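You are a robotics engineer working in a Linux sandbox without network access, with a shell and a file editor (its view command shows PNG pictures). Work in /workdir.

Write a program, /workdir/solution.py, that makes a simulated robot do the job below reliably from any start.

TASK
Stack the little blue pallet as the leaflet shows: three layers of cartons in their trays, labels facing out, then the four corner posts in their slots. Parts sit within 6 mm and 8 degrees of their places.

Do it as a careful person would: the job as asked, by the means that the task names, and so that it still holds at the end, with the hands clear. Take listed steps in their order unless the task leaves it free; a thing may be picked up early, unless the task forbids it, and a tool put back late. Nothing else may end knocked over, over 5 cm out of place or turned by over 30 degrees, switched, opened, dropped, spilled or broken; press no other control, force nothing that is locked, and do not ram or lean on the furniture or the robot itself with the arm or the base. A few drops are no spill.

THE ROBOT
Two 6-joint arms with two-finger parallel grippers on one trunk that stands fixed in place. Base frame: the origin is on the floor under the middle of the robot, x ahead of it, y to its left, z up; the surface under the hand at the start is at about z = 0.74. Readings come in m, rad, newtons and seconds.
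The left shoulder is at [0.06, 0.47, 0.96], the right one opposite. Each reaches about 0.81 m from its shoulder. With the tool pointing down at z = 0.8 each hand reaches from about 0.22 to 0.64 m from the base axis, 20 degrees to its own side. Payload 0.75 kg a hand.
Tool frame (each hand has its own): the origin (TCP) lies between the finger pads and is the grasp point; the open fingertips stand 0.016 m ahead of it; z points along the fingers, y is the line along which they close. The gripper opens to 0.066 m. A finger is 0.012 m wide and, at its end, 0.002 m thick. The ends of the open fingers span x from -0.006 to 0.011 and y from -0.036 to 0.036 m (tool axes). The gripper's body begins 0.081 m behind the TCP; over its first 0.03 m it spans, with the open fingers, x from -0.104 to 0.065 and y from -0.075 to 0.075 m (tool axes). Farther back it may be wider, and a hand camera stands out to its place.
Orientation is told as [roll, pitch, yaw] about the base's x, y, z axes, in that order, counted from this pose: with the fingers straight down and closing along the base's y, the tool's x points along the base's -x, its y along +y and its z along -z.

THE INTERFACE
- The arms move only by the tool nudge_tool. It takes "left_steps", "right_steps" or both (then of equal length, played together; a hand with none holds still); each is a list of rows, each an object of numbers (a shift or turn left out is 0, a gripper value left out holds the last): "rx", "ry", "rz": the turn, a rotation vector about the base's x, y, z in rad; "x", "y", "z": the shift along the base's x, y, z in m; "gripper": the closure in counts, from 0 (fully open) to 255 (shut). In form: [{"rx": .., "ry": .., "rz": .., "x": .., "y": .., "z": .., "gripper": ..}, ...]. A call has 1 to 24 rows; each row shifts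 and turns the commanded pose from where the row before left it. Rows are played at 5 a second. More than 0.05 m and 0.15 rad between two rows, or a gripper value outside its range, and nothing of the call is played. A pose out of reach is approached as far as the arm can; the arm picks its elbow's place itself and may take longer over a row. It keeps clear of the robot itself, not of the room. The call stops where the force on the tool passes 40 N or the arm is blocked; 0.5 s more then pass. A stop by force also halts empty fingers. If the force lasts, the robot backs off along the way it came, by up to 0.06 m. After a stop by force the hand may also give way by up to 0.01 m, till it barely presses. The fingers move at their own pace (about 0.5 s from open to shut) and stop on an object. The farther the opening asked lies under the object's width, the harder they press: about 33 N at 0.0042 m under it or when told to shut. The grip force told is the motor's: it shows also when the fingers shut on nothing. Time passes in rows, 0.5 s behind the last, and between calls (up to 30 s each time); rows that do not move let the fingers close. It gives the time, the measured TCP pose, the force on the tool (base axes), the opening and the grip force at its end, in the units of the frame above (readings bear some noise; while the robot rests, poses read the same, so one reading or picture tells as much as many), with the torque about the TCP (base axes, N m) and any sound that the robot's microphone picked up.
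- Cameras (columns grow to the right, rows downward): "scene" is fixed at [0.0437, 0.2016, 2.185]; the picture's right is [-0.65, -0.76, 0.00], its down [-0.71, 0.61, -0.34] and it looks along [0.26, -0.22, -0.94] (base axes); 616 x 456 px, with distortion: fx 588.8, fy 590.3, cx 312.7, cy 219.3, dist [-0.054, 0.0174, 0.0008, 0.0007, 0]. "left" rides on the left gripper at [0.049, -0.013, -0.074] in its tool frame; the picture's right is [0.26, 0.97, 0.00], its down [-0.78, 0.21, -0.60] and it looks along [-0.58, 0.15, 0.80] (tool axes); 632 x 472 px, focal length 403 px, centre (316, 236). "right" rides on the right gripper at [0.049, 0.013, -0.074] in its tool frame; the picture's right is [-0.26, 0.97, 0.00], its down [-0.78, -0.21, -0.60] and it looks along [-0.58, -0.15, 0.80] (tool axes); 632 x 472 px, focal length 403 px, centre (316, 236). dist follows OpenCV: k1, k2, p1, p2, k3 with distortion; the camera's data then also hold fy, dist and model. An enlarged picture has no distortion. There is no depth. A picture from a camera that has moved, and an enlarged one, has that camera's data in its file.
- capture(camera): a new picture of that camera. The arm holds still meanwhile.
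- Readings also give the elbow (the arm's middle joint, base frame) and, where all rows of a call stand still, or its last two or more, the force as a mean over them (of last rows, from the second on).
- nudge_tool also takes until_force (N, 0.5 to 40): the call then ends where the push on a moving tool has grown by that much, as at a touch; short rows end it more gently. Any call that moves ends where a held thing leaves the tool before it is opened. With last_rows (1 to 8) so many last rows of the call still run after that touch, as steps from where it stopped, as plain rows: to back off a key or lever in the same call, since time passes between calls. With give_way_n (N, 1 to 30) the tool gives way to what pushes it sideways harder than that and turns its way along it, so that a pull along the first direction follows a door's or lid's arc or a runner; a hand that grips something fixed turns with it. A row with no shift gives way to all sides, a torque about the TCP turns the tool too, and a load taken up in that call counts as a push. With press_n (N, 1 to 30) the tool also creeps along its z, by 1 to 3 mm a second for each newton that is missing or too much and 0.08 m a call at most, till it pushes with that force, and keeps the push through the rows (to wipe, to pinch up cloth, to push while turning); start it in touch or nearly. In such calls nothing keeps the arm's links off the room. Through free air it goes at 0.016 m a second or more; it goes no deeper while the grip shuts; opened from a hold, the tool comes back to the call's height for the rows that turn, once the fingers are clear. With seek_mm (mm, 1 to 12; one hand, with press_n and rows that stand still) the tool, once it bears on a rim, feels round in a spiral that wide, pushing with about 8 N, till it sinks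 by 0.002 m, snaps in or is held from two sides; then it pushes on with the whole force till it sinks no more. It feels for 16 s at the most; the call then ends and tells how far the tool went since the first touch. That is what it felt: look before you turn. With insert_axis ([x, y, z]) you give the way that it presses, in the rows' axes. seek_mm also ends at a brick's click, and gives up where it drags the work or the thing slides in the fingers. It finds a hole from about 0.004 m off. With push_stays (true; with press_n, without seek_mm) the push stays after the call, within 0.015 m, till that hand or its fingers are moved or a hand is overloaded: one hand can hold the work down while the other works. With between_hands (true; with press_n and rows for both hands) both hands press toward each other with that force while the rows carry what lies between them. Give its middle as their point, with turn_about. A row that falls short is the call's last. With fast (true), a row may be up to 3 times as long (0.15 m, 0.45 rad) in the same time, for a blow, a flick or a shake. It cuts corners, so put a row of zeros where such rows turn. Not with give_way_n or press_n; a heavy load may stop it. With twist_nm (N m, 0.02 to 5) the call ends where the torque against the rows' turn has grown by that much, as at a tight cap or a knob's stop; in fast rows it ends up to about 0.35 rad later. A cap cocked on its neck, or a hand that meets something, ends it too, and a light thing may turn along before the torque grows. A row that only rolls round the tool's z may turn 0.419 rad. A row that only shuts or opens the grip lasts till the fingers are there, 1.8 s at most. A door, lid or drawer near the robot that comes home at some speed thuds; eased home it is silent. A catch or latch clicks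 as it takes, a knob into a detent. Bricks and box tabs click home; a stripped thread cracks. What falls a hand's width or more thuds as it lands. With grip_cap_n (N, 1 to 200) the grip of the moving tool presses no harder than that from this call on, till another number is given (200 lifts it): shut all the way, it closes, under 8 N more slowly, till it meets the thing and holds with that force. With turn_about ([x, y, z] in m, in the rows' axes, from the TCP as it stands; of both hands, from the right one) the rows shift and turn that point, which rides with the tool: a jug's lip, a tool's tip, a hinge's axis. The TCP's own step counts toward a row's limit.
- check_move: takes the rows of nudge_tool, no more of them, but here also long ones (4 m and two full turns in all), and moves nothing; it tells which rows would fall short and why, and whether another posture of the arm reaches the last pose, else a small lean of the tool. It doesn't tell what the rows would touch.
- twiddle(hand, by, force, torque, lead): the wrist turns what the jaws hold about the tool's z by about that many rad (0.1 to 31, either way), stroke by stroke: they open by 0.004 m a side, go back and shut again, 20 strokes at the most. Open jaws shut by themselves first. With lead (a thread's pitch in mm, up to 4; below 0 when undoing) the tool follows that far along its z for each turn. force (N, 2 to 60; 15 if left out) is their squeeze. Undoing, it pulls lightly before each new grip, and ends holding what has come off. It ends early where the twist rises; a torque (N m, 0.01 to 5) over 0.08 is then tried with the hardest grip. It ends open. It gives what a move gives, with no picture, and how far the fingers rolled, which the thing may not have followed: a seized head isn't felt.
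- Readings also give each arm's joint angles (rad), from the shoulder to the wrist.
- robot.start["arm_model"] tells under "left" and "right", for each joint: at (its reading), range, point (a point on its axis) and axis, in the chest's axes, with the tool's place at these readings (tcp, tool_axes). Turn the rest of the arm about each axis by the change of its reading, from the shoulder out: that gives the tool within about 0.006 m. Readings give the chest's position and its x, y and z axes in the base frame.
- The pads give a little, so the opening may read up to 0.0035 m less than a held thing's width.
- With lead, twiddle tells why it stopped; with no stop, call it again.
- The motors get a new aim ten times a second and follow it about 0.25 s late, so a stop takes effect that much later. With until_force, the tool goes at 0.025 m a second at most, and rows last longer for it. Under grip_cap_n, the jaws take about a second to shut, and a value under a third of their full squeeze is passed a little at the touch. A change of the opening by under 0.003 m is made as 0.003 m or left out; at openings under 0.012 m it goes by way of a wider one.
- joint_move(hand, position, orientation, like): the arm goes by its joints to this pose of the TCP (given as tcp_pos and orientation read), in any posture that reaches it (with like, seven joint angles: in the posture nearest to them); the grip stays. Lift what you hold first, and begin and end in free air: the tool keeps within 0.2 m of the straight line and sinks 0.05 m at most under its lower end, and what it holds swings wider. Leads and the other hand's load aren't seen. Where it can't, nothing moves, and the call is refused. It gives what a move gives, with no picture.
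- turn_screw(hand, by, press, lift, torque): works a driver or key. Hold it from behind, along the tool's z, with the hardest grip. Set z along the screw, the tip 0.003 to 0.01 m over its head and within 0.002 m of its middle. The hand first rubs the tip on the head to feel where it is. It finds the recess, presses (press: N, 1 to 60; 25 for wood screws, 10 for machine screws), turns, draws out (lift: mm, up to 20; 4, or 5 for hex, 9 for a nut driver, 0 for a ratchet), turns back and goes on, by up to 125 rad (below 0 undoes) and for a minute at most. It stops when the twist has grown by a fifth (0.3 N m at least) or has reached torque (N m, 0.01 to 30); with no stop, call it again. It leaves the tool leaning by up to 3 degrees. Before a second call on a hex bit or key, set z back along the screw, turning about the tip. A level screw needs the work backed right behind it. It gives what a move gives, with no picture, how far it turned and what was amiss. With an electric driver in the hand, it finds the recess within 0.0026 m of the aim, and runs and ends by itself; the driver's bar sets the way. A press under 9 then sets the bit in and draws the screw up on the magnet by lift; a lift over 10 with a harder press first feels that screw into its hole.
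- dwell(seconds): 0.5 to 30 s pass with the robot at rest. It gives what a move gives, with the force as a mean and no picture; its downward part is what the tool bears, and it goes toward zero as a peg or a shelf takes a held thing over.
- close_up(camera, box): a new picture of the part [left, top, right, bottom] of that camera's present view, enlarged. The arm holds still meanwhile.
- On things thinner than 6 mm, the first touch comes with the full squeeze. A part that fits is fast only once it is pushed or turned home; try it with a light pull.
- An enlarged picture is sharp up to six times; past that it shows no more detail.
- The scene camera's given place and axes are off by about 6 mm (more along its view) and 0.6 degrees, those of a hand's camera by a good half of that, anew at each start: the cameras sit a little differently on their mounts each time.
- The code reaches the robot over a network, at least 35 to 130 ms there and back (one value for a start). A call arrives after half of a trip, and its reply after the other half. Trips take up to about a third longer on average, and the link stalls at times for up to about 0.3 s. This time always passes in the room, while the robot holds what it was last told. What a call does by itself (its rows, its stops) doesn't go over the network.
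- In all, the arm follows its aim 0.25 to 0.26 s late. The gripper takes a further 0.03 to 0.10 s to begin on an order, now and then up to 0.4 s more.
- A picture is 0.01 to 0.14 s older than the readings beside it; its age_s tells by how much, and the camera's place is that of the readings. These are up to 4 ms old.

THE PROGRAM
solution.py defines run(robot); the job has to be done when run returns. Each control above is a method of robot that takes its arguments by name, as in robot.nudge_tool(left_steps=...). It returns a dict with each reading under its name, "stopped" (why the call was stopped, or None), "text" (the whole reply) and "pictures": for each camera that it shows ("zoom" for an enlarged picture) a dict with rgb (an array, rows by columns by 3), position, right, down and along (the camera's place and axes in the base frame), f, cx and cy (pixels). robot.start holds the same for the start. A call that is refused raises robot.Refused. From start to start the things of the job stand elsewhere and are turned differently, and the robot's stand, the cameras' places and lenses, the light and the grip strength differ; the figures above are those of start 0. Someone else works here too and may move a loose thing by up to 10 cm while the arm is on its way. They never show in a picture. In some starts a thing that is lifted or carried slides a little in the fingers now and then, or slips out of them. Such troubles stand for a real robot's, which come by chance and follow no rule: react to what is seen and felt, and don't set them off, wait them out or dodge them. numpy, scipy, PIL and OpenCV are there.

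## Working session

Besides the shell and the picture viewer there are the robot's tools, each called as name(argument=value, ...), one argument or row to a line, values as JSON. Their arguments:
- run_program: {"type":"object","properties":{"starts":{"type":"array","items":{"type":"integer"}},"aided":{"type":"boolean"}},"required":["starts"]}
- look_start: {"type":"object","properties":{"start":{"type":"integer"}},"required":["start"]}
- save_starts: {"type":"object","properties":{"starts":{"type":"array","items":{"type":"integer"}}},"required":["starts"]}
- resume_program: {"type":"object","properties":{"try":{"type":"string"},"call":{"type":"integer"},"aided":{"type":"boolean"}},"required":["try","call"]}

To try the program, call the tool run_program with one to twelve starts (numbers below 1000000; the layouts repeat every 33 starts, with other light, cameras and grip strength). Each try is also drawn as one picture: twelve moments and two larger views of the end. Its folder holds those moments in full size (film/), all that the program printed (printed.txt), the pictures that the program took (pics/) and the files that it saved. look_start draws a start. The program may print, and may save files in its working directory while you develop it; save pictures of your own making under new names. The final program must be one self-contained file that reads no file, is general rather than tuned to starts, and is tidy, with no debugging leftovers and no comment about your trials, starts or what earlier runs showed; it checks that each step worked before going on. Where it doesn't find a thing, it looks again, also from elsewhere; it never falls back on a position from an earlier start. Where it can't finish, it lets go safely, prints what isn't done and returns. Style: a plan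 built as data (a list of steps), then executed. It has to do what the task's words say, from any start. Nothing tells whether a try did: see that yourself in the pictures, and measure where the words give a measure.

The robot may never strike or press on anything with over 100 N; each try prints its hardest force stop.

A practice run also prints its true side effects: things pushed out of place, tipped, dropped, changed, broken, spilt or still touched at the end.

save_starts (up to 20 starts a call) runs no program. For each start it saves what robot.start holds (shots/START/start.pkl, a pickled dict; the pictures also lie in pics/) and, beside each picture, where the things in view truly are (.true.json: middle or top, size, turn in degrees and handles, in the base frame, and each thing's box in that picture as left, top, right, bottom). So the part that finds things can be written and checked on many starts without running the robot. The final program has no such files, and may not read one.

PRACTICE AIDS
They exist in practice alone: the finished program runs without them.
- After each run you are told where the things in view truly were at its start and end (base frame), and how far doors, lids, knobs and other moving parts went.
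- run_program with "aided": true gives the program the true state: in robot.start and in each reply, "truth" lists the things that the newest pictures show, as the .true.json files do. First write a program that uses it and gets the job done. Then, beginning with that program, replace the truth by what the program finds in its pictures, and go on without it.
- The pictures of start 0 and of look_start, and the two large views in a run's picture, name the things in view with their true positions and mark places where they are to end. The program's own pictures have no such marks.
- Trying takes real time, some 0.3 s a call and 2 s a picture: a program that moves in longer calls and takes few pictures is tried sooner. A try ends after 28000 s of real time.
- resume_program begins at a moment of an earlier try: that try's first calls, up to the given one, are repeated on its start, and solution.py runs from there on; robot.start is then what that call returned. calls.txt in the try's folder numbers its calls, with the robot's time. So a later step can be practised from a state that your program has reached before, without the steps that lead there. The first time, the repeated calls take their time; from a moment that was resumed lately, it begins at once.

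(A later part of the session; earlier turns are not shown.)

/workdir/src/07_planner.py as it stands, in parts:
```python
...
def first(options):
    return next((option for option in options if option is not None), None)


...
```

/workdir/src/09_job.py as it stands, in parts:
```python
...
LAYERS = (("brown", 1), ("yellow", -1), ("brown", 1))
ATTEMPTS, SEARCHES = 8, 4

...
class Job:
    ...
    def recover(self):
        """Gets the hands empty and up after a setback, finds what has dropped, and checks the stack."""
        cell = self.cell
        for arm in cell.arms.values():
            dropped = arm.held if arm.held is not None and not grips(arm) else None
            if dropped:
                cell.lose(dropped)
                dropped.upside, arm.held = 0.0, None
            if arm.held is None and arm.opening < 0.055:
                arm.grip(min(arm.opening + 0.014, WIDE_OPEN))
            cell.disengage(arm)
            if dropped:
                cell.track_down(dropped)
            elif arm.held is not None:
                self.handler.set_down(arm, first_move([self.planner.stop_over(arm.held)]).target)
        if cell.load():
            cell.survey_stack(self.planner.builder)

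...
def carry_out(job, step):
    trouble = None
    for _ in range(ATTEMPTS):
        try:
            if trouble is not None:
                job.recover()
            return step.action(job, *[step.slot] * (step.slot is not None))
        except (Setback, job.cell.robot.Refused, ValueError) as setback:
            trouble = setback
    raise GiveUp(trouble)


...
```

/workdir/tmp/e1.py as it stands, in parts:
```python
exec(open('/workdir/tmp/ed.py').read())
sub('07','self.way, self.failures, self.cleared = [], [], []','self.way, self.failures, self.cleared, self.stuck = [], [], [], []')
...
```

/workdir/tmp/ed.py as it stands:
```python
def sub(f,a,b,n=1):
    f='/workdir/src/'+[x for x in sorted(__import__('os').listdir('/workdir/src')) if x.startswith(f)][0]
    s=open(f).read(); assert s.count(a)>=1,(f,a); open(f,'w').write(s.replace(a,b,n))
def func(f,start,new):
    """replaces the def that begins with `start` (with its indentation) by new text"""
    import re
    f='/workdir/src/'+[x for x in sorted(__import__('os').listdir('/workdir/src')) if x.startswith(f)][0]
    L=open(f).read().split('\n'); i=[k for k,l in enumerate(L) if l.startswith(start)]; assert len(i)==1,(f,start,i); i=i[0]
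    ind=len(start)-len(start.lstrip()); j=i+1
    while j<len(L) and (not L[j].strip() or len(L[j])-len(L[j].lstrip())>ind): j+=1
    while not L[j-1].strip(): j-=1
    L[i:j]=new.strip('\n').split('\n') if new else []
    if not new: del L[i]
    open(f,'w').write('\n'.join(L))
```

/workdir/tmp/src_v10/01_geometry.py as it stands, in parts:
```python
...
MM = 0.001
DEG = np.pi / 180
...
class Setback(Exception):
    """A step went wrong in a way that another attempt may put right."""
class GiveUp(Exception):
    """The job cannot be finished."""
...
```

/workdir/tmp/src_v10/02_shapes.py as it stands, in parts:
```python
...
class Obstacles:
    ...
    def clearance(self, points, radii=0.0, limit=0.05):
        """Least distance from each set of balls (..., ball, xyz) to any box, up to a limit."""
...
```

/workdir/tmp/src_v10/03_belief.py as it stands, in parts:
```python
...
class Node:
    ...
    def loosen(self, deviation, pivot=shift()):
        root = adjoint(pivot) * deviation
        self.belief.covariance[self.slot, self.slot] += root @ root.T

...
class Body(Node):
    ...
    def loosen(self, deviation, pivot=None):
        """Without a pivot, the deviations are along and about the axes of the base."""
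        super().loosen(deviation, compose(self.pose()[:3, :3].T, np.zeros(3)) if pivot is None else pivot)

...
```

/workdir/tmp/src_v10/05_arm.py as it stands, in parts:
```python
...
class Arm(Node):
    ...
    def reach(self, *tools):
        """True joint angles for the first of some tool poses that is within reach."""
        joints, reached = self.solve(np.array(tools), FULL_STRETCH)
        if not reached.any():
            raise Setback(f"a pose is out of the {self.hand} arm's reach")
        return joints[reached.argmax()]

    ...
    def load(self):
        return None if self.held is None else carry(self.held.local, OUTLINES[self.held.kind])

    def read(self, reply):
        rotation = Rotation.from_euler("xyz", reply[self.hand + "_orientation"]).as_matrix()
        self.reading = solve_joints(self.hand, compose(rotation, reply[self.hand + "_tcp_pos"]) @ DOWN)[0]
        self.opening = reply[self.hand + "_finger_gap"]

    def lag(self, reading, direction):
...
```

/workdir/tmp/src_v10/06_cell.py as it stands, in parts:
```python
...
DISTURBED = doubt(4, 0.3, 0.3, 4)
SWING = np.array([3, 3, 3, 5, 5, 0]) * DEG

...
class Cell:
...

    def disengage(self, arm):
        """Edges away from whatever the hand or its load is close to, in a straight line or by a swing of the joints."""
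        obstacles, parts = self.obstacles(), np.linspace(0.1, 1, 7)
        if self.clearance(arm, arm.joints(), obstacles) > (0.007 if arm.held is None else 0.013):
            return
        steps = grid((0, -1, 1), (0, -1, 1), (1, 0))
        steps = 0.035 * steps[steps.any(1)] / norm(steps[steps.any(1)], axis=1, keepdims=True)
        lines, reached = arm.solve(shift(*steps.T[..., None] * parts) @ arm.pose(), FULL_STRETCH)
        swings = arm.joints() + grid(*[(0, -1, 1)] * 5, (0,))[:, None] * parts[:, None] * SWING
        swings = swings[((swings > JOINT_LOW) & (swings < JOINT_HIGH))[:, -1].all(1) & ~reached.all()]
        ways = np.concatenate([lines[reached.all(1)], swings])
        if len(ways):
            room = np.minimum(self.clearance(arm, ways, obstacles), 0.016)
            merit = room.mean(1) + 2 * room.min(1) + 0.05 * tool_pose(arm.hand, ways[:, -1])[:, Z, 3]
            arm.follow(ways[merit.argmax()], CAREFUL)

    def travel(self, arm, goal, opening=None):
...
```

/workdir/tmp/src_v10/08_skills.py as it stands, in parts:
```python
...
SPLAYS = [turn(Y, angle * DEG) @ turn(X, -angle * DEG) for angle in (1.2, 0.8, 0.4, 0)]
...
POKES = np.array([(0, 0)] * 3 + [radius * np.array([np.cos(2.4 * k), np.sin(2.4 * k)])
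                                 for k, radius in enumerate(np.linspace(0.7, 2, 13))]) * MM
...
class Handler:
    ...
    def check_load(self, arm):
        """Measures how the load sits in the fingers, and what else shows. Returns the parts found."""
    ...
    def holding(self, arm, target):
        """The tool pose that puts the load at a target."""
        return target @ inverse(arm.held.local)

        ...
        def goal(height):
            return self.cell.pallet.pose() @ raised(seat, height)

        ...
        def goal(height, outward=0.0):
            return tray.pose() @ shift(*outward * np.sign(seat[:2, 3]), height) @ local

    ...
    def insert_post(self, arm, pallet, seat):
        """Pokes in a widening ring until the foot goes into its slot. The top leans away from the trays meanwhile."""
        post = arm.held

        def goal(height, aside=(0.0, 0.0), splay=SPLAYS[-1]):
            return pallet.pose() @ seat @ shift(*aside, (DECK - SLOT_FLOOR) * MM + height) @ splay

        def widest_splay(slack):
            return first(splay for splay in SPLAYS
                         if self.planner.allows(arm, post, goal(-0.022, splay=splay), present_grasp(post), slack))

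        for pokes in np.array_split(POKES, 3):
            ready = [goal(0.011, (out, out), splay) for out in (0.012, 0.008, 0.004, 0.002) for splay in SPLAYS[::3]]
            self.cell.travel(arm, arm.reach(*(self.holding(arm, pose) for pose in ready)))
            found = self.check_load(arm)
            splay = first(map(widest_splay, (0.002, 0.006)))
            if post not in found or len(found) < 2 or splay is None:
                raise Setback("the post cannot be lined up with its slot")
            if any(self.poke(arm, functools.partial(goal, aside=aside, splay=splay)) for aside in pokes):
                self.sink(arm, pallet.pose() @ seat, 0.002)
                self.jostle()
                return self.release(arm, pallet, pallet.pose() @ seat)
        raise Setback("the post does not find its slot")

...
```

```bash
cd /workdir; tail -qn1 runs/033_start*/printed.txt; cat > tmp/e2.py <<'EOF'
exec(open('/workdir/tmp/ed.py').read())
sub('06','def disengage(self, arm):','def disengage(self, arm, berth=0.0):')
sub('06','> (0.007 if arm.held is None else 0.013):','> (0.007 if arm.held is None else 0.013 + berth):')
sub('06','room = np.minimum(self.clearance(arm, ways, obstacles), 0.016)','room = np.minimum(self.clearance(arm, ways, obstacles), 0.016 + berth)')
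sub('06','SWING = np.array([3, 3, 3, 5, 5, 0]) * DEG','SWING, WIDE_BERTH = np.array([3, 3, 3, 5, 5, 0]) * DEG, 12 * MM')
sub('09','cell.disengage(arm)\n','cell.disengage(arm, WIDE_BERTH)\n')
sub('08','''        for pokes in np.array_split(POKES, 3):
            ready = [goal(0.011, (out, out), splay) for out in (0.012, 0.008, 0.004, 0.002) for splay in SPLAYS[::3]]
            self.cell.travel(arm, arm.reach(*(self.holding(arm, pose) for pose in ready)))
            found = self.check_load(arm)
            splay = first(map(widest_splay, (0.002, 0.006)))
            if post not in found or len(found) < 2 or splay is None:
                raise Setback("the post cannot be lined up with its slot")
''','''        def get_ready():
            for _ in range(2):
                ready = [goal(0.011, (out * MM, out * MM), splay) for out in (12, 8, 4, 2) for splay in SPLAYS[::3]]
                self.cell.travel(arm, arm.reach(*(self.holding(arm, pose) for pose in ready)))
                found = self.check_load(arm)
                if post in found and len(found) > 1:
                    return first(map(widest_splay, (0.002, 0.006)))
                self.cell.disengage(arm, WIDE_BERTH)
                arm.loosen(np.full(6, 0.2 * DEG))
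                self.check_load(arm)
            return None

        for pokes in np.array_split(POKES, 3):
            splay = get_ready()
            if splay is None:
                raise Setback("the post cannot be lined up with its slot")
''')
sub('05','''        self.opening = reply[self.hand + "_finger_gap"]
''','''        self.opening, self.clock = reply[self.hand + "_finger_gap"], reply["clock"]
''')
sub('09','ATTEMPTS, SEARCHES = 8, 4','ATTEMPTS, SEARCHES, TIME_ALLOWED = 8, 4, 9000')
sub('09','''    for _ in range(ATTEMPTS):
        try:
''','''    for _ in range(ATTEMPTS):
        if job.planner.builder.clock > TIME_ALLOWED:
            raise GiveUp("the job takes too long")
        try:
''')
EOF
python tmp/e2.py; grep -n "def loosen" -A14 src/03_belief.py; grep -n "disengage" dev/*.py; python - <<'EOF'
import pickle
d=pickle.load(open('/workdir/shots/0/start.pkl','rb')); print([k for k in d])
EOF
cat dev/hook.py; cat dev/build.py
```

```text
real 1862 s, cpu 143 s, 232 pictures
real 1780 s, cpu 152 s, 231 pictures
real 2555 s, cpu 299 s, 410 pictures
real 1615 s, cpu 108 s, 192 pictures
real 1497 s, cpu 107 s, 185 pictures
real 1715 s, cpu 122 s, 211 pictures
real 1869 s, cpu 160 s, 239 pictures
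real 1606 s, cpu 121 s, 205 pictures
real 1456 s, cpu 114 s, 178 pictures
real 1604 s, cpu 112 s, 195 pictures
real 158 s, cpu 35 s, 30 pictures
real 1835 s, cpu 146 s, 225 pictures
60:    def loosen(self, deviation, pivot=shift()):
61-        root = adjoint(pivot) * deviation
62-        self.belief.covariance[self.slot, self.slot] += root @ root.T
63-
64-    def pose(self):
65-        return self.local if self.parent is None else self.parent.pose() @ self.local
66-
67-    def own_twists(self):
68-        return adjoint(self.pose())
69-
70-    def jacobian(self):
71-        jacobian = np.zeros((6, len(self.belief.covariance))) if self.parent is None else self.parent.jacobian()
72-        jacobian[:, self.slot] = self.own_twists()
73-        return jacobian
74-
--
89:    def loosen(self, deviation, pivot=None):
90-        """Without a pivot, the deviations are along and about the axes of the base."""
91-        super().loosen(deviation, compose(self.pose()[:3, :3].T, np.zeros(3)) if pivot is None else pivot)
92-
93-    @property
94-    def shape(self):
95-        return SHAPES[self.kind]
96-
97-    def in_hand(self):
98-        return self.parent is not None and not isinstance(self.parent, Body)
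99-
100-    def is_read(self):
101-        return self.kind not in CARTONS or min(self.colour, abs(self.label), self.upside) >= SURE
102-
103-    def stance(self):
['stopped', 'text', 'clock', 'left_tcp_pos', 'left_orientation', 'left_force', 'left_wrist_torque', 'left_finger_gap', 'left_grip_force', 'left_joint angles', 'left_elbow', 'right_tcp_pos', 'right_orientation', 'right_force', 'right_wrist_torque', 'right_finger_gap', 'right_grip_force', 'right_joint angles', 'right_elbow', 'chest position', 'chest axes', 'pictures', 'arm_model']

# ======== development hook (never in the final program)
import threading as _th, os as _os, sys as _sys, faulthandler as _fh, pickle as _pk, time as _time, types as _types, zlib as _zl, traceback as _tb
np.set_printoptions(precision=2,suppress=True,linewidth=220)
def _dog(seconds):
    def bite():
        log('WATCHDOG'); 
        try: _fh.dump_traceback(file=_LOG)
        except Exception: pass
        print('WATCHDOG',flush=True); _os._exit(3)
    t=_th.Timer(seconds,bite); t.daemon=True; t.start()
_LOG=None; _STATE=dict(clock=0,calls=0,pics=0,truth=None,cell=None,view=None,draw=None)
def log(*a):
    if _LOG: print('%6.1f c%d'%(_STATE['clock'],_STATE['calls']),*a,file=_LOG,flush=True)
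    else: print(*a)
def name(b): return f"{b.kind}{_STATE['cell'].bodies.index(b)}"
def mmdeg(T): return twist_of(T)/doubt(1,1,1,1)
class _Robot:
    def __init__(s,r): s._r=r; s.start=r.start; s.Refused=r.Refused
    def __getattr__(s,k):
        f=getattr(s._r,k)
        def call(**kw):
            r=f(**kw); _STATE['calls']+=1; _STATE['clock']=r.get('clock',_STATE['clock'])
            if r.get('truth'): _STATE['truth']=r['truth']
            if r.get('stopped'): log('STOPPED',r['stopped'],r['text'][:500])
            elif 'sound' in r.get('text','') or 'thud' in r.get('text',''): log('SOUND',r['text'][-300:])
            for p in r.get('pictures',{}).values(): _STATE['pic']=p
            _STATE['reply']=r
            return r
        return call
def snapshot(cell):
    idx={id(n):i for i,n in enumerate(cell.belief.nodes)}; out=[]
    for n in cell.belief.nodes:
        d={k:v for k,v in n.__dict__.items() if k not in('belief','robot','mount','camera','parent','held')}
        d['parent']=idx.get(id(n.parent)); 
        if isinstance(n,Arm): d['held']=idx.get(id(n.held)); d['grasp']=None if n.grasp is None else tuple(n.grasp)
        out.append(d)
    return dict(nodes=out,P=cell.belief.covariance.astype(np.float64),mat=cell.mat_tint,clock=_STATE['clock'],calls=_STATE['calls'])
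def restore(cell,s):
    N=cell.belief.nodes
    for n,d in zip(N,s['nodes']):
        n.__dict__.update(d); n.parent=None if d['parent'] is None else N[d['parent']]
        if 'held' in d: n.held=None if d['held'] is None else N[d['held']]; n.grasp=Grasp(*d['grasp']) if d.get('grasp') else None
    cell.belief.covariance=s['P'].copy(); cell.mat_tint=s['mat']
def _flush():
    v=_STATE['view']
    if v is not None and v._n:
        cv2.imwrite('v%03d.jpg'%v._n,v._im,[1,80]); _STATE['view']=None
def _install(files=True):
    ci=Cell.__init__
    def init(s,robot): ci(s,robot); _STATE['cell']=s
    Cell.__init__=init
    vc=View.classify
    def classify(v,mat):
        vc(v,mat)
        if files: _flush()
        _STATE['pics']+=1; v._n=_STATE['pics']; _STATE['view']=v
        im=v.rgb[:,:,::-1].copy(); im[v.hidden>0]=(im[v.hidden>0]*.7+[60,0,0]).astype(np.uint8); v._im=cv2.resize(im,None,fx=1.5,fy=1.5,interpolation=cv2.INTER_CUBIC)
        c=_STATE['cell']; cam=c.belief.nodes.index(v.camera)
        log('VIEW',v._n,'cam',{3:'left',7:'right'}.get(cam,'scene'))
        if files:
            p={k:x for k,x in _STATE['pic'].items() if k!='rgb'}; p['png']=cv2.imencode('.png',v.rgb)[1]
            with open('snaps.pkl','ab') as f: _pk.dump((v._n,_zl.compress(_pk.dumps(dict(s=snapshot(c),cam=cam,pic=p,hidden=v.hidden,mat=mat,truth=_STATE['truth'])),1)),f)
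    View.classify=classify
    cm=Cell.match
    def match(s,view,body,guess=None,max_reach=60):
        m=cm(s,view,body,guess,max_reach)
        if m is not None and hasattr(view,'_im'):
            ok=m.share>.55 and m.length>.04 and (m.support>.2 or body.in_hand()); S=view.edge_samples(body.shape,m.pose,s.scene([body]))
            if S is not None:
                for p in view.project(carry(m.pose,S.points))[0]: cv2.circle(view._im,tuple(np.round((p*1.5+.25)*8).astype(int).tolist()),9,(0,255,0) if ok else (0,0,255),-1,shift=3)
            log('   ',name(body).ljust(9),'ok' if ok else 'NO','sh %.2f su %.2f L %3d chi %4.1f'%(m.share,m.support,m.length/MM,m.surprise),mmdeg(inverse(body.pose())@m.pose))
        elif max_reach==60: log('   ',name(body),'no match')
        return m
    Cell.match=match
    si=Setback.__init__
    def sinit(s,*a): si(s,*a); log('SETBACK',*a); _STATE['sb']=_STATE.get('sb',0)+1
    Setback.__init__=sinit
def report(cell):
    tr=_STATE['truth'] or []
    for b in cell.bodies:
        s=''
        if tr and not b.lost and b.kind not in('post','rack','leaflet'):
            t=min(tr,key=lambda t:norm(b.centre()-t['centre'])); s=f"err {(b.centre()-t['centre'])/MM} yaw {wrap(heading(b.pose())/DEG-t['yaw'],360/b.shape.symmetry):.1f}"
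            if b.kind in CARTONS: s+=' label %.1f %s'%(b.label,'ok' if b.label*np.cos(heading(b.pose())-t['yaw']*DEG)<0 else 'WRONG' if b.label else '?')
        log(name(b).ljust(9),'LOST' if b.lost else '',b.centre()*1000,'%.1f'%(heading(b.pose())/DEG),s)
    for a in cell.arms.values():
        P=cell.belief.covariance
        log(a.hand,'off',a.offsets/DEG,'base',mmdeg(inverse(SHOULDERS[a.hand])@a.parent.local),'mount',mmdeg(inverse(camera_mount(a.hand))@a.mount.local),'lag',a.extra_lag.ravel()/DEG)
def devrun(robot,body,seconds):
    global _LOG
    _LOG=open('log.txt','w'); _dog(seconds); _install(); _STATE['truth']=robot.start.get('truth'); t=_time.time()
    try: body(_Robot(robot))
    except Exception: log(_tb.format_exc()); print(_tb.format_exc()[-600:])
    _flush()
    if _STATE['cell']: report(_STATE['cell'])
    print('real %.0f s, cpu %.0f s, %d pictures'%(_time.time()-t,_time.process_time(),_STATE['pics']))
import sys,glob
src=''.join(open(f).read() for f in sorted(glob.glob('/workdir/src/*.py')))
if sys.argv[1]!='final':
    src+=open('/workdir/dev/hook.py').read()+open('/workdir/dev/wraps.py').read()+open('/workdir/dev/'+sys.argv[1]+'.py').read()
compile(src,'solution.py','exec'); open('/workdir/solution.py','w').write(src); print(len(src.splitlines()),'lines')
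```

```bash
cd /workdir; sed -i 's/TIME_ALLOWED = 8, 4, 9000/TIME_ALLOWED = 8, 4, 4000/' src/09_job.py; cat dev/full.py; for r in 029 030 031 032 033; do echo -n "$r: "; for d in runs/${r}_start*; do s=${d##*start}; echo -n "$((s%33)) "; done; echo; done; python dev/build.py final; python tmp/lint.py; python dev/build.py full; timeout 100 python dev/simn.py "[(3,5),(27,3)]"; df -h /workdir | tail -1
```

```text
_co=carry_out
def _keep(job):
    with open('keep.pkl','ab') as f: _pk.dump((_STATE['calls'],_zl.compress(_pk.dumps(dict(s=snapshot(job.cell),step=_STATE['step'])),1)),f)
def carry_out(job,step):
    _STATE['job']=job; _STATE['step']=step.name; _keep(job); log('STEP',step.name); _co(job,step)
def _summary():
    job=_STATE['job']; out=[]
    for sl in job.slots:
        b=job.occupant(sl)
        out.append('-' if b is None else '%s%.1f'%(b.kind[0],misfit(b,sl)[0]/MM))
    print('worst',max([o[1:] for o in out]),'placed',sum(o!='-' for o in out),'| setbacks',_STATE.get('sb',0)); log('SUMMARY',*out)
def body(robot):
    try: _run(robot)
    finally: _summary()
def run(robot): devrun(robot,body,2900)
029: 22 24 27 29 32 0 3 6 9 12 15 18 
030: 0 4 6 13 15 17 20 23 26 28 30 31 
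031: 17 23 
032: 26 31 1 3 5 8 11 14 18 21 25 29 
033: 29 2 7 9 10 12 16 19 22 24 27 32 
2421 lines
once: []
undefined: set()
2563 lines
3 5 r0.479 stuck 0 Smoved-brown17 n 31 t11
27 3 r0.476 stuck 1 Smoved-tray5 n 33 t11
/dev/vda        252G   32G   50G  39% /
```

run_program(
  starts=[3657,3663,3700,3735,3775,3810,3845,3881,3917,3955,3990,3996],
)

```text
start 3657: the program ran to its end; ended at 1398 s after 829 calls; force stops 0; side effects: none; picture: runs/034_start3657/film.png
truly, at the start (base frame, m): model pallet middle [0.585, -0.033, 0.755], turned -1.0 degrees; layer tray middle [0.605, 0.173, 0.747], turned -169.0 degrees; small carton middle [0.396, -0.177, 0.76], turned -112.0 degrees; small carton middle [0.378, -0.351, 0.76], turned -49.0 degrees; small carton middle [0.421, 0.371, 0.76], turned -66.0 degrees; small carton middle [0.303, 0.421, 0.76], turned 63.0 degrees; layer tray middle [0.57, -0.212, 0.747], turned -90.0 degrees; small carton middle [0.429, -0.477, 0.76], turned 124.0 degrees; small carton middle [0.328, -0.498, 0.76], turned -79.0 degrees; small carton middle [0.402, -0.074, 0.76], turned 23.0 degrees; small carton middle [0.568, -0.502, 0.76], turned 161.0 degrees; layer tray middle [0.602, 0.402, 0.747], turned 102.0 degrees; small carton middle [0.329, 0.153, 0.76], turned -74.0 degrees; small carton middle [0.381, 0.029, 0.76], turned -5.0 degrees; small carton middle [0.411, 0.174, 0.76], turned -87.0 degrees; small carton middle [0.417, 0.281, 0.76], turned -1.0 degrees
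truly, at the end (base frame, m): model pallet middle [0.429, -0.176, 0.755], turned 16.0 degrees; layer tray middle [0.429, -0.176, 0.82], turned -163.0 degrees; small carton middle [0.419, -0.224, 0.879], turned 16.0 degrees; small carton middle [0.381, -0.167, 0.879], turned -73.0 degrees; layer tray middle [0.428, -0.176, 0.777], turned -74.0 degrees; layer tray middle [0.429, -0.178, 0.863], turned 16.0 degrees; small carton middle [0.439, -0.128, 0.879], turned -164.0 degrees; small carton middle [0.476, -0.185, 0.879], turned 106.0 degrees; corner post middle [0.348, -0.132, 0.834], turned 106.0 degrees; corner post middle [0.51, -0.22, 0.834], turned -74.0 degrees; corner post middle [0.473, -0.095, 0.834], turned 16.0 degrees; corner post middle [0.385, -0.257, 0.834], turned -164.0 degrees; folded blue t-shirt middle [0.465, 0.835, 0.792], turned -90.0 degrees; folded blue t-shirt middle [0.465, 0.83, 0.771], turned -89.0 degrees; folded blue t-shirt middle [0.465, 0.835, 0.75], turned -91.0 degrees
The pallet is stacked.
worst 2.6 placed 19 | setbacks 2
real 1337 s, cpu 105 s, 224 pictures

start 3663: the program ran to its end; ended at 901 s after 489 calls; force stops 0; side effects: none; picture: runs/034_start3663/film.png
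truly, at the start (base frame, m): model pallet middle [0.54, -0.07, 0.755], turned -82.0 degrees; layer tray middle [0.611, 0.117, 0.747], turned -87.0 degrees; small carton middle [0.345, -0.118, 0.76], turned -36.0 degrees; small carton middle [0.387, -0.233, 0.76], turned 163.0 degrees; small carton middle [0.519, 0.348, 0.76], turned 160.0 degrees; small carton middle [0.409, 0.369, 0.76], turned 113.0 degrees; layer tray middle [0.608, -0.282, 0.747], turned -97.0 degrees; small carton middle [0.757, -0.388, 0.76], turned -106.0 degrees; small carton middle [0.372, -0.463, 0.76], turned -20.0 degrees; small carton middle [0.479, -0.249, 0.76], turned 87.0 degrees; small carton middle [0.412, -0.362, 0.76], turned -136.0 degrees; layer tray middle [0.667, 0.344, 0.747], turned -92.0 degrees; small carton middle [0.462, 0.217, 0.76], turned -63.0 degrees; small carton middle [0.34, -0.021, 0.76], turned 6.0 degrees; small carton middle [0.462, 0.09, 0.76], turned -99.0 degrees; small carton middle [0.376, 0.085, 0.76], turned 115.0 degrees
truly, at the end (base frame, m): model pallet middle [0.376, -0.079, 0.755], turned -74.0 degrees; layer tray middle [0.377, -0.079, 0.82], turned -74.0 degrees; small carton middle [0.519, 0.348, 0.76], turned 160.0 degrees; small carton middle [0.409, 0.369, 0.76], turned 113.0 degrees; layer tray middle [0.377, -0.079, 0.777], turned -74.0 degrees; small carton middle [0.342, -0.043, 0.836], turned -164.0 degrees; small carton middle [0.411, -0.044, 0.836], turned 106.0 degrees; small carton middle [0.342, -0.112, 0.836], turned -74.0 degrees; small carton middle [0.411, -0.113, 0.836], turned 16.0 degrees; layer tray middle [0.667, 0.344, 0.747], turned -92.0 degrees; small carton middle [0.462, 0.217, 0.76], turned -63.0 degrees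; small carton middle [0.503, 0.071, 0.76], turned -90.0 degrees; corner post middle [0.622, -0.504, 0.832], turned -95.0 degrees; corner post middle [0.628, -0.445, 0.832], turned -5.0 degrees; corner post middle [0.569, -0.44, 0.832], turned 85.0 degrees; corner post middle [0.564, -0.498, 0.832], turned 175.0 degrees
Stopped because no hand can take the part. Not done: tray 3, carton 1 of layer 3, carton 2 of layer 3, carton 3 of layer 3, carton 4 of layer 3, post 1, post 2, post 3, post 4, stand clear.
worst 2.9 placed 10 | setbacks 10
real 900 s, cpu 106 s, 143 pictures

start 3700: the program ran to its end; ended at 1071 s after 616 calls; force stops 0; side effects: none; picture: runs/034_start3700/film.png
truly, at the start (base frame, m): model pallet middle [0.505, 0.077, 0.755], turned -90.0 degrees; layer tray middle [0.544, 0.282, 0.747], turned -85.0 degrees; small carton middle [0.639, 0.051, 0.76], turned 85.0 degrees; small carton middle [0.349, -0.207, 0.76], turned 138.0 degrees; small carton middle [0.661, 0.3, 0.76], turned 95.0 degrees; small carton middle [0.31, 0.356, 0.76], turned 64.0 degrees; layer tray middle [0.583, -0.133, 0.747], turned 26.0 degrees; small carton middle [0.698, -0.331, 0.76], turned 137.0 degrees; small carton middle [0.32, -0.39, 0.76], turned 151.0 degrees; small carton middle [0.388, -0.086, 0.76], turned -22.0 degrees; small carton middle [0.528, -0.438, 0.76], turned 177.0 degrees; layer tray middle [0.543, 0.546, 0.747], turned -144.0 degrees; small carton middle [0.421, 0.339, 0.76], turned -86.0 degrees; small carton middle [0.339, 0.488, 0.76], turned -66.0 degrees; small carton middle [0.334, 0.06, 0.76], turned 59.0 degrees; small carton middle [0.372, 0.172, 0.76], turned -73.0 degrees
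truly, at the end (base frame, m): model pallet middle [0.36, -0.073, 0.755], turned -102.0 degrees; layer tray middle [0.36, -0.073, 0.82], turned -102.0 degrees; small carton middle [0.329, -0.109, 0.793], turned -12.0 degrees; small carton middle [0.323, -0.04, 0.793], turned -102.0 degrees; small carton middle [0.397, -0.105, 0.879], turned 78.0 degrees; small carton middle [0.392, -0.035, 0.879], turned 168.0 degrees; layer tray middle [0.36, -0.073, 0.777], turned -12.0 degrees; small carton middle [0.348, -0.025, 0.836], turned 168.0 degrees; small carton middle [0.314, -0.087, 0.836], turned -103.0 degrees; layer tray middle [0.361, -0.073, 0.863], turned 168.0 degrees; small carton middle [0.322, -0.043, 0.879], turned -102.0 degrees; small carton middle [0.339, 0.488, 0.76], turned -66.0 degrees; small carton middle [0.391, -0.034, 0.793], turned 168.0 degrees; corner post middle [0.568, -0.331, 0.832], turned -95.0 degrees; corner post middle [0.573, -0.272, 0.832], turned -5.0 degrees; corner post middle [0.514, -0.268, 0.832], turned 85.0 degrees
Stopped because no hand can take the part. Not done: carton 4 of layer 3, post 1, post 2, post 3, post 4, stand clear.
worst 2.6 placed 14 | setbacks 9
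real 1052 s, cpu 113 s, 184 pictures

start 3735: the program ran to its end; ended at 1400 s after 845 calls; force stops 0; side effects: none; picture: runs/034_start3735/film.png
truly, at the start (base frame, m): model pallet middle [0.583, 0.018, 0.755], turned -81.0 degrees; layer tray middle [0.596, 0.233, 0.747], turned -94.0 degrees; small carton middle [0.404, -0.1, 0.76], turned -112.0 degrees; small carton middle [0.429, -0.214, 0.76], turned 112.0 degrees; small carton middle [0.453, 0.482, 0.76], turned 66.0 degrees; small carton middle [0.36, 0.459, 0.76], turned -99.0 degrees; layer tray middle [0.604, -0.17, 0.747], turned -96.0 degrees; small carton middle [0.46, -0.31, 0.76], turned -12.0 degrees; small carton middle [0.348, -0.404, 0.76], turned 170.0 degrees; small carton middle [0.76, -0.233, 0.76], turned -116.0 degrees; small carton middle [0.73, -0.412, 0.76], turned -158.0 degrees; layer tray middle [0.688, 0.413, 0.747], turned -92.0 degrees; small carton middle [0.496, 0.367, 0.76], turned 84.0 degrees; small carton middle [0.4, 0.019, 0.76], turned 137.0 degrees; small carton middle [0.471, 0.224, 0.76], turned -100.0 degrees; small carton middle [0.375, 0.18, 0.76], turned 156.0 degrees
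truly, at the end (base frame, m): model pallet middle [0.402, -0.124, 0.755], turned -77.0 degrees; layer tray middle [0.402, -0.125, 0.82], turned -77.0 degrees; small carton middle [0.355, -0.113, 0.793], turned -77.0 degrees; small carton middle [0.415, -0.077, 0.793], turned -167.0 degrees; small carton middle [0.389, -0.171, 0.879], turned 12.0 degrees; small carton middle [0.449, -0.135, 0.879], turned 103.0 degrees; layer tray middle [0.402, -0.124, 0.777], turned -77.0 degrees; small carton middle [0.37, -0.088, 0.836], turned -168.0 degrees; small carton middle [0.439, -0.094, 0.836], turned 103.0 degrees; layer tray middle [0.402, -0.123, 0.863], turned -77.0 degrees; small carton middle [0.415, -0.076, 0.879], turned -167.0 degrees; small carton middle [0.354, -0.109, 0.879], turned -77.0 degrees; corner post middle [0.479, -0.173, 0.834], turned -77.0 degrees; corner post middle [0.452, -0.047, 0.834], turned 12.0 degrees; corner post middle [0.325, -0.075, 0.834], turned 103.0 degrees; corner post middle [0.353, -0.202, 0.834], turned -168.0 degrees
The pallet is stacked.
worst 3.2 placed 19 | setbacks 2
real 1387 s, cpu 108 s, 230 pictures

start 3775: the program ran to its end; ended at 1508 s after 860 calls; force stops 0; side effects: none; picture: runs/034_start3775/film.png
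truly, at the start (base frame, m): model pallet middle [0.584, 0.027, 0.755], turned -97.0 degrees; layer tray middle [0.603, 0.213, 0.747], turned -94.0 degrees; small carton middle [0.458, -0.133, 0.76], turned -85.0 degrees; small carton middle [0.395, -0.133, 0.76], turned -90.0 degrees; small carton middle [0.461, 0.402, 0.76], turned 159.0 degrees; small carton middle [0.402, 0.539, 0.76], turned -168.0 degrees; layer tray middle [0.603, -0.162, 0.747], turned -83.0 degrees; small carton middle [0.501, -0.48, 0.76], turned 162.0 degrees; small carton middle [0.424, -0.354, 0.76], turned -79.0 degrees; small carton middle [0.45, -0.245, 0.76], turned -109.0 degrees; small carton middle [0.327, -0.141, 0.76], turned -80.0 degrees; layer tray middle [0.64, 0.455, 0.747], turned 123.0 degrees; small carton middle [0.475, 0.302, 0.76], turned -86.0 degrees; small carton middle [0.371, 0.258, 0.76], turned -24.0 degrees; small carton middle [0.42, 0.147, 0.76], turned 66.0 degrees; small carton middle [0.392, -0.024, 0.76], turned 113.0 degrees
truly, at the end (base frame, m): model pallet middle [0.381, -0.129, 0.755], turned -84.0 degrees; layer tray middle [0.382, -0.13, 0.82], turned -84.0 degrees; small carton middle [0.4, -0.083, 0.793], turned -174.0 degrees; small carton middle [0.427, -0.149, 0.879], turned 95.0 degrees; small carton middle [0.362, -0.175, 0.879], turned 6.0 degrees; layer tray middle [0.382, -0.128, 0.777], turned -84.0 degrees; small carton middle [0.423, -0.103, 0.836], turned 95.0 degrees; small carton middle [0.354, -0.091, 0.836], turned -175.0 degrees; layer tray middle [0.381, -0.13, 0.863], turned -175.0 degrees; small carton middle [0.401, -0.084, 0.879], turned -175.0 degrees; small carton middle [0.336, -0.112, 0.879], turned -85.0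 degrees; small carton middle [0.336, -0.11, 0.793], turned -84.0 degrees; corner post middle [0.44, -0.058, 0.834], turned 5.0 degrees; corner post middle [0.453, -0.187, 0.834], turned -84.0 degrees; corner post middle [0.311, -0.071, 0.834], turned 96.0 degrees; corner post middle [0.324, -0.2, 0.834], turned -175.0 degrees
The pallet is stacked.
worst 2.8 placed 19 | setbacks 2
real 1404 s, cpu 126 s, 234 pictures

start 3810: the program ran to its end; ended at 1320 s after 796 calls; force stops 0; side effects: none; picture: runs/034_start3810/film.png
truly, at the start (base frame, m): model pallet middle [0.591, 0.029, 0.755], turned -103.0 degrees; layer tray middle [0.589, 0.224, 0.747], turned -91.0 degrees; small carton middle [0.455, -0.211, 0.76], turned 66.0 degrees; small carton middle [0.349, -0.151, 0.76], turned -27.0 degrees; small carton middle [0.514, 0.479, 0.76], turned 37.0 degrees; small carton middle [0.398, 0.476, 0.76], turned -73.0 degrees; layer tray middle [0.579, -0.169, 0.747], turned 0.0 degrees; small carton middle [0.466, -0.336, 0.76], turned 135.0 degrees; small carton middle [0.417, -0.449, 0.76], turned 167.0 degrees; small carton middle [0.351, -0.346, 0.76], turned -77.0 degrees; small carton middle [0.351, -0.247, 0.76], turned -20.0 degrees; layer tray middle [0.711, 0.452, 0.747], turned -174.0 degrees; small carton middle [0.426, 0.196, 0.76], turned -144.0 degrees; small carton middle [0.41, 0.367, 0.76], turned -27.0 degrees; small carton middle [0.357, -0.046, 0.76], turned 171.0 degrees; small carton middle [0.369, 0.059, 0.76], turned 3.0 degrees
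truly, at the end (base frame, m): model pallet middle [0.378, -0.103, 0.755], turned -115.0 degrees; layer tray middle [0.377, -0.103, 0.82], turned -115.0 degrees; small carton middle [0.34, -0.132, 0.879], turned -25.0 degrees; small carton middle [0.409, -0.142, 0.879], turned 65.0 degrees; layer tray middle [0.378, -0.102, 0.777], turned -25.0 degrees; small carton middle [0.329, -0.106, 0.836], turned -115.0 degrees; layer tray middle [0.378, -0.103, 0.863], turned 155.0 degrees; small carton middle [0.349, -0.062, 0.879], turned -115.0 degrees; small carton middle [0.418, -0.072, 0.879], turned 155.0 degrees; corner post middle [0.464, -0.072, 0.834], turned -25.0 degrees; corner post middle [0.292, -0.134, 0.834], turned 155.0 degrees; corner post middle [0.346, -0.016, 0.834], turned 65.0 degrees; corner post middle [0.408, -0.189, 0.834], turned -115.0 degrees; folded blue t-shirt middle [0.515, 0.885, 0.792], turned -90.0 degrees
The pallet is stacked.
worst 3.2 placed 19 | setbacks 1
real 1339 s, cpu 113 s, 219 pictures

start 3845: the program ran to its end; ended at 1253 s after 707 calls; force stops 0; side effects: none; picture: runs/034_start3845/film.png
truly, at the start (base frame, m): model pallet middle [0.552, 0.069, 0.755], turned -178.0 degrees; layer tray middle [0.56, 0.281, 0.747], turned -105.0 degrees; small carton middle [0.412, -0.083, 0.76], turned -82.0 degrees; small carton middle [0.335, -0.071, 0.76], turned -96.0 degrees; small carton middle [0.315, 0.148, 0.76], turned -175.0 degrees; small carton middle [0.315, 0.492, 0.76], turned 164.0 degrees; layer tray middle [0.546, -0.126, 0.747], turned -92.0 degrees; small carton middle [0.686, -0.229, 0.76], turned 123.0 degrees; small carton middle [0.357, -0.374, 0.76], turned -119.0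 degrees; small carton middle [0.421, -0.239, 0.76], turned -90.0 degrees; small carton middle [0.321, -0.203, 0.76], turned -106.0 degrees; layer tray middle [0.566, 0.533, 0.747], turned 115.0 degrees; small carton middle [0.381, 0.371, 0.76], turned -75.0 degrees; small carton middle [0.285, 0.343, 0.76], turned 103.0 degrees; small carton middle [0.356, 0.035, 0.76], turned -153.0 degrees; small carton middle [0.378, 0.254, 0.76], turned 116.0 degrees
truly, at the end (base frame, m): model pallet middle [0.36, -0.085, 0.755], turned -163.0 degrees; layer tray middle [0.361, -0.086, 0.82], turned -163.0 degrees; small carton middle [0.35, -0.132, 0.793], turned 17.0 degrees; small carton middle [0.313, -0.076, 0.793], turned -74.0 degrees; small carton middle [0.313, -0.076, 0.879], turned -73.0 degrees; layer tray middle [0.36, -0.085, 0.777], turned -73.0 degrees; small carton middle [0.325, -0.121, 0.836], turned -73.0 degrees; small carton middle [0.325, -0.052, 0.836], turned -163.0 degrees; layer tray middle [0.361, -0.085, 0.863], turned 107.0 degrees; small carton middle [0.351, -0.132, 0.879], turned 17.0 degrees; small carton middle [0.409, -0.092, 0.879], turned 107.0 degrees; small carton middle [0.37, -0.037, 0.879], turned -163.0 degrees; corner post middle [0.441, -0.128, 0.834], turned -73.0 degrees; corner post middle [0.279, -0.042, 0.834], turned 107.0 degrees; corner post middle [0.403, -0.004, 0.834], turned 17.0 degrees; corner post middle [0.316, -0.167, 0.834], turned -163.0 degrees
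The pallet is stacked.
worst 3.1 placed 19 | setbacks 0
real 1222 s, cpu 98 s, 196 pictures

start 3881: the program ran to its end; ended at 1255 s after 695 calls; force stops 0; side effects: none; picture: runs/034_start3881/film.png
truly, at the start (base frame, m): model pallet middle [0.509, -0.02, 0.755], turned -180.0 degrees; layer tray middle [0.582, 0.182, 0.747], turned -96.0 degrees; small carton middle [0.421, -0.167, 0.76], turned -106.0 degrees; small carton middle [0.324, -0.073, 0.76], turned -70.0 degrees; small carton middle [0.39, 0.438, 0.76], turned -84.0 degrees; small carton middle [0.307, 0.436, 0.76], turned -69.0 degrees; layer tray middle [0.567, -0.223, 0.747], turned -94.0 degrees; small carton middle [0.304, -0.505, 0.76], turned 65.0 degrees; small carton middle [0.624, -0.452, 0.76], turned 20.0 degrees; small carton middle [0.312, -0.209, 0.76], turned -10.0 degrees; small carton middle [0.491, -0.497, 0.76], turned 2.0 degrees; layer tray middle [0.627, 0.428, 0.747], turned 39.0 degrees; small carton middle [0.454, 0.157, 0.76], turned -68.0 degrees; small carton middle [0.442, 0.267, 0.76], turned -95.0 degrees; small carton middle [0.351, 0.032, 0.76], turned 48.0 degrees; small carton middle [0.359, 0.177, 0.76], turned -57.0 degrees
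truly, at the end (base frame, m): model pallet middle [0.356, -0.071, 0.755], turned -179.0 degrees; layer tray middle [0.357, -0.07, 0.82], turned -89.0 degrees; small carton middle [0.4, -0.093, 0.793], turned 91.0 degrees; small carton middle [0.315, -0.05, 0.879], turned -89.0 degrees; small carton middle [0.335, -0.115, 0.879], turned 1.0 degrees; layer tray middle [0.357, -0.07, 0.777], turned -89.0 degrees; small carton middle [0.314, -0.095, 0.836], turned -89.0 degrees; small carton middle [0.38, -0.114, 0.836], turned 1.0 degrees; small carton middle [0.333, -0.028, 0.836], turned -179.0 degrees; layer tray middle [0.356, -0.071, 0.863], turned 1.0 degrees; small carton middle [0.314, -0.048, 0.793], turned -89.0 degrees; small carton middle [0.4, -0.092, 0.879], turned 91.0 degrees; small carton middle [0.334, -0.113, 0.793], turned 1.0 degrees; small carton middle [0.379, -0.027, 0.879], turned -179.0 degrees; corner post middle [0.422, -0.135, 0.834], turned -89.0 degrees; corner post middle [0.291, -0.008, 0.834], turned 91.0 degrees
The pallet is stacked.
worst 3.4 placed 19 | setbacks 0
real 1225 s, cpu 111 s, 195 pictures

start 3917: the program ran to its end; ended at 1395 s after 783 calls; force stops 0; side effects: none; picture: runs/034_start3917/film.png
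truly, at the start (base frame, m): model pallet middle [0.553, 0.078, 0.755], turned -84.0 degrees; layer tray middle [0.571, 0.302, 0.747], turned -90.0 degrees; small carton middle [0.391, -0.003, 0.76], turned -75.0 degrees; small carton middle [0.327, -0.206, 0.76], turned -25.0 degrees; small carton middle [0.393, 0.477, 0.76], turned -18.0 degrees; small carton middle [0.297, 0.591, 0.76], turned -100.0 degrees; layer tray middle [0.547, -0.114, 0.747], turned -83.0 degrees; small carton middle [0.602, -0.378, 0.76], turned 44.0 degrees; small carton middle [0.334, -0.403, 0.76], turned 0.0 degrees; small carton middle [0.416, -0.211, 0.76], turned -96.0 degrees; small carton middle [0.46, -0.414, 0.76], turned -96.0 degrees; layer tray middle [0.58, 0.522, 0.747], turned 8.0 degrees; small carton middle [0.417, 0.292, 0.76], turned -74.0 degrees; small carton middle [0.315, 0.3, 0.76], turned -83.0 degrees; small carton middle [0.306, 0.016, 0.76], turned -113.0 degrees; small carton middle [0.358, 0.114, 0.76], turned -6.0 degrees
truly, at the end (base frame, m): model pallet middle [0.379, -0.076, 0.755], turned -84.0 degrees; layer tray middle [0.38, -0.077, 0.82], turned -84.0 degrees; small carton middle [0.423, -0.094, 0.879], turned 96.0 degrees; small carton middle [0.359, -0.122, 0.879], turned 5.0 degrees; layer tray middle [0.379, -0.076, 0.777], turned -84.0 degrees; layer tray middle [0.378, -0.076, 0.863], turned 6.0 degrees; small carton middle [0.333, -0.057, 0.879], turned -84.0 degrees; small carton middle [0.396, -0.031, 0.879], turned -174.0 degrees; corner post middle [0.437, -0.005, 0.834], turned 6.0 degrees; corner post middle [0.321, -0.147, 0.834], turned -174.0 degrees; corner post middle [0.308, -0.018, 0.834], turned 96.0 degrees;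 corner post middle [0.45, -0.134, 0.834], turned -84.0 degrees; folded blue t-shirt middle [0.465, 0.935, 0.792], turned -90.0 degrees
The pallet is stacked.
worst 3.2 placed 19 | setbacks 1
real 1340 s, cpu 135 s, 226 pictures

start 3955: the program ran to its end; ended at 1271 s after 761 calls; force stops 0; side effects: none; picture: runs/034_start3955/film.png
truly, at the start (base frame, m): model pallet middle [0.579, -0.085, 0.755], turned -95.0 degrees; layer tray middle [0.589, 0.129, 0.747], turned -81.0 degrees; small carton middle [0.458, -0.515, 0.76], turned -88.0 degrees; small carton middle [0.403, -0.25, 0.76], turned 20.0 degrees; small carton middle [0.458, 0.389, 0.76], turned -93.0 degrees; small carton middle [0.373, 0.116, 0.76], turned -129.0 degrees; layer tray middle [0.611, -0.275, 0.747], turned -89.0 degrees; small carton middle [0.773, -0.504, 0.76], turned 0.0 degrees; small carton middle [0.341, -0.519, 0.76], turned 79.0 degrees; small carton middle [0.628, -0.571, 0.76], turned -134.0 degrees; small carton middle [0.463, -0.399, 0.76], turned -77.0 degrees; layer tray middle [0.676, 0.373, 0.747], turned 113.0 degrees; small carton middle [0.439, 0.248, 0.76], turned 103.0 degrees; small carton middle [0.387, 0.0, 0.76], turned 134.0 degrees; small carton middle [0.46, 0.125, 0.76], turned -92.0 degrees; small carton middle [0.351, 0.325, 0.76], turned -116.0 degrees
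truly, at the end (base frame, m): model pallet middle [0.375, -0.1, 0.755], turned -93.0 degrees; layer tray middle [0.376, -0.1, 0.82], turned -93.0 degrees; small carton middle [0.332, -0.074, 0.793], turned -93.0 degrees; small carton middle [0.35, -0.143, 0.879], turned -4.0 degrees; layer tray middle [0.375, -0.1, 0.777], turned -93.0 degrees; layer tray middle [0.375, -0.101, 0.863], turned 87.0 degrees; small carton middle [0.4, -0.059, 0.879], turned 176.0 degrees; small carton middle [0.333, -0.074, 0.879], turned -94.0 degrees; small carton middle [0.416, -0.128, 0.879], turned 87.0 degrees; corner post middle [0.445, -0.039, 0.834], turned -3.0 degrees; corner post middle [0.436, -0.169, 0.834], turned -91.0 degrees; corner post middle [0.315, -0.031, 0.834], turned 87.0 degrees; corner post middle [0.306, -0.161, 0.834], turned 177.0 degrees; folded blue t-shirt middle [0.514, 0.785, 0.792], turned -90.0 degrees; folded blue t-shirt middle [0.515, 0.78, 0.771], turned -89.0 degrees; folded blue t-shirt middle [0.515, 0.786, 0.75], turned -91.0 degrees
The pallet is stacked.
worst 2.7 placed 19 | setbacks 2
real 1280 s, cpu 117 s, 218 pictures

start 3990: the program ran to its end; ended at 1308 s after 750 calls; force stops 0; side effects: none; picture: runs/034_start3990/film.png
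truly, at the start (base frame, m): model pallet middle [0.487, 0.08, 0.755], turned -88.0 degrees; layer tray middle [0.598, 0.277, 0.747], turned -82.0 degrees; small carton middle [0.32, 0.135, 0.76], turned 3.0 degrees; small carton middle [0.313, 0.027, 0.76], turned 74.0 degrees; small carton middle [0.386, 0.493, 0.76], turned -90.0 degrees; small carton middle [0.313, 0.496, 0.76], turned 103.0 degrees; layer tray middle [0.596, -0.13, 0.747], turned -165.0 degrees; small carton middle [0.407, -0.405, 0.76], turned -6.0 degrees; small carton middle [0.605, -0.428, 0.76], turned 141.0 degrees; small carton middle [0.437, -0.262, 0.76], turned -155.0 degrees; small carton middle [0.386, -0.139, 0.76], turned 0.0 degrees; layer tray middle [0.582, 0.483, 0.747], turned -50.0 degrees; small carton middle [0.42, 0.364, 0.76], turned -96.0 degrees; small carton middle [0.319, 0.388, 0.76], turned 94.0 degrees; small carton middle [0.653, 0.081, 0.76], turned 81.0 degrees; small carton middle [0.325, 0.251, 0.76], turned 99.0 degrees
truly, at the end (base frame, m): model pallet middle [0.352, -0.09, 0.755], turned -81.0 degrees; layer tray middle [0.352, -0.09, 0.82], turned -82.0 degrees; small carton middle [0.305, -0.074, 0.793], turned -81.0 degrees; small carton middle [0.396, -0.106, 0.879], turned 99.0 degrees; small carton middle [0.335, -0.135, 0.879], turned 9.0 degrees; layer tray middle [0.352, -0.09, 0.777], turned -171.0 degrees; layer tray middle [0.351, -0.091, 0.863], turned -81.0 degrees; small carton middle [0.304, -0.074, 0.879], turned -81.0 degrees; small carton middle [0.366, -0.044, 0.879], turned -171.0 degrees; corner post middle [0.406, -0.016, 0.834], turned 9.0 degrees; corner post middle [0.298, -0.164, 0.834], turned -171.0 degrees; corner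 post middle [0.277, -0.037, 0.834], turned 99.0 degrees; corner post middle [0.426, -0.144, 0.834], turned -81.0 degrees
The pallet is stacked.
worst 2.6 placed 19 | setbacks 2
real 1259 s, cpu 110 s, 212 pictures

start 3996: the program ran to its end; ended at 1290 s after 731 calls; force stops 0; side effects: none; picture: runs/034_start3996/film.png
truly, at the start (base frame, m): model pallet middle [0.472, 0.022, 0.755], turned -89.0 degrees; layer tray middle [0.555, 0.249, 0.747], turned -94.0 degrees; small carton middle [0.426, -0.141, 0.76], turned -83.0 degrees; small carton middle [0.306, -0.123, 0.76], turned -45.0 degrees; small carton middle [0.431, 0.493, 0.76], turned -79.0 degrees; small carton middle [0.326, 0.433, 0.76], turned 96.0 degrees; layer tray middle [0.579, -0.176, 0.747], turned -102.0 degrees; small carton middle [0.664, -0.339, 0.76], turned -170.0 degrees; small carton middle [0.398, -0.391, 0.76], turned -177.0 degrees; small carton middle [0.424, -0.274, 0.76], turned -81.0 degrees; small carton middle [0.298, -0.262, 0.76], turned -81.0 degrees; layer tray middle [0.575, 0.453, 0.747], turned 175.0 degrees; small carton middle [0.399, 0.316, 0.76], turned -91.0 degrees; small carton middle [0.313, 0.035, 0.76], turned -50.0 degrees; small carton middle [0.419, 0.172, 0.76], turned -95.0 degrees; small carton middle [0.324, 0.167, 0.76], turned 117.0 degrees
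truly, at the end (base frame, m): model pallet middle [0.369, -0.096, 0.755], turned -81.0 degrees; layer tray middle [0.368, -0.096, 0.82], turned -82.0 degrees; small carton middle [0.324, -0.08, 0.793], turned -82.0 degrees; small carton middle [0.387, -0.05, 0.793], turned -171.0 degrees; small carton middle [0.354, -0.141, 0.879], turned 8.0 degrees; small carton middle [0.416, -0.11, 0.879], turned 98.0 degrees; layer tray middle [0.369, -0.097, 0.777], turned -82.0 degrees; small carton middle [0.34, -0.057, 0.836], turned -172.0 degrees; small carton middle [0.399, -0.136, 0.836], turned 8.0 degrees; small carton middle [0.329, -0.125, 0.836], turned -82.0 degrees; layer tray middle [0.369, -0.096, 0.863], turned -172.0 degrees; small carton middle [0.387, -0.048, 0.879], turned -172.0 degrees; small carton middle [0.416, -0.114, 0.793], turned 98.0 degrees; small carton middle [0.323, -0.079, 0.879], turned -82.0 degrees; small carton middle [0.353, -0.142, 0.793], turned 8.0 degrees; corner post middle [0.424, -0.022, 0.834], turned 8.0 degrees
The pallet is stacked.
worst 3.1 placed 19 | setbacks 2
real 1257 s, cpu 108 s, 205 pictures
```

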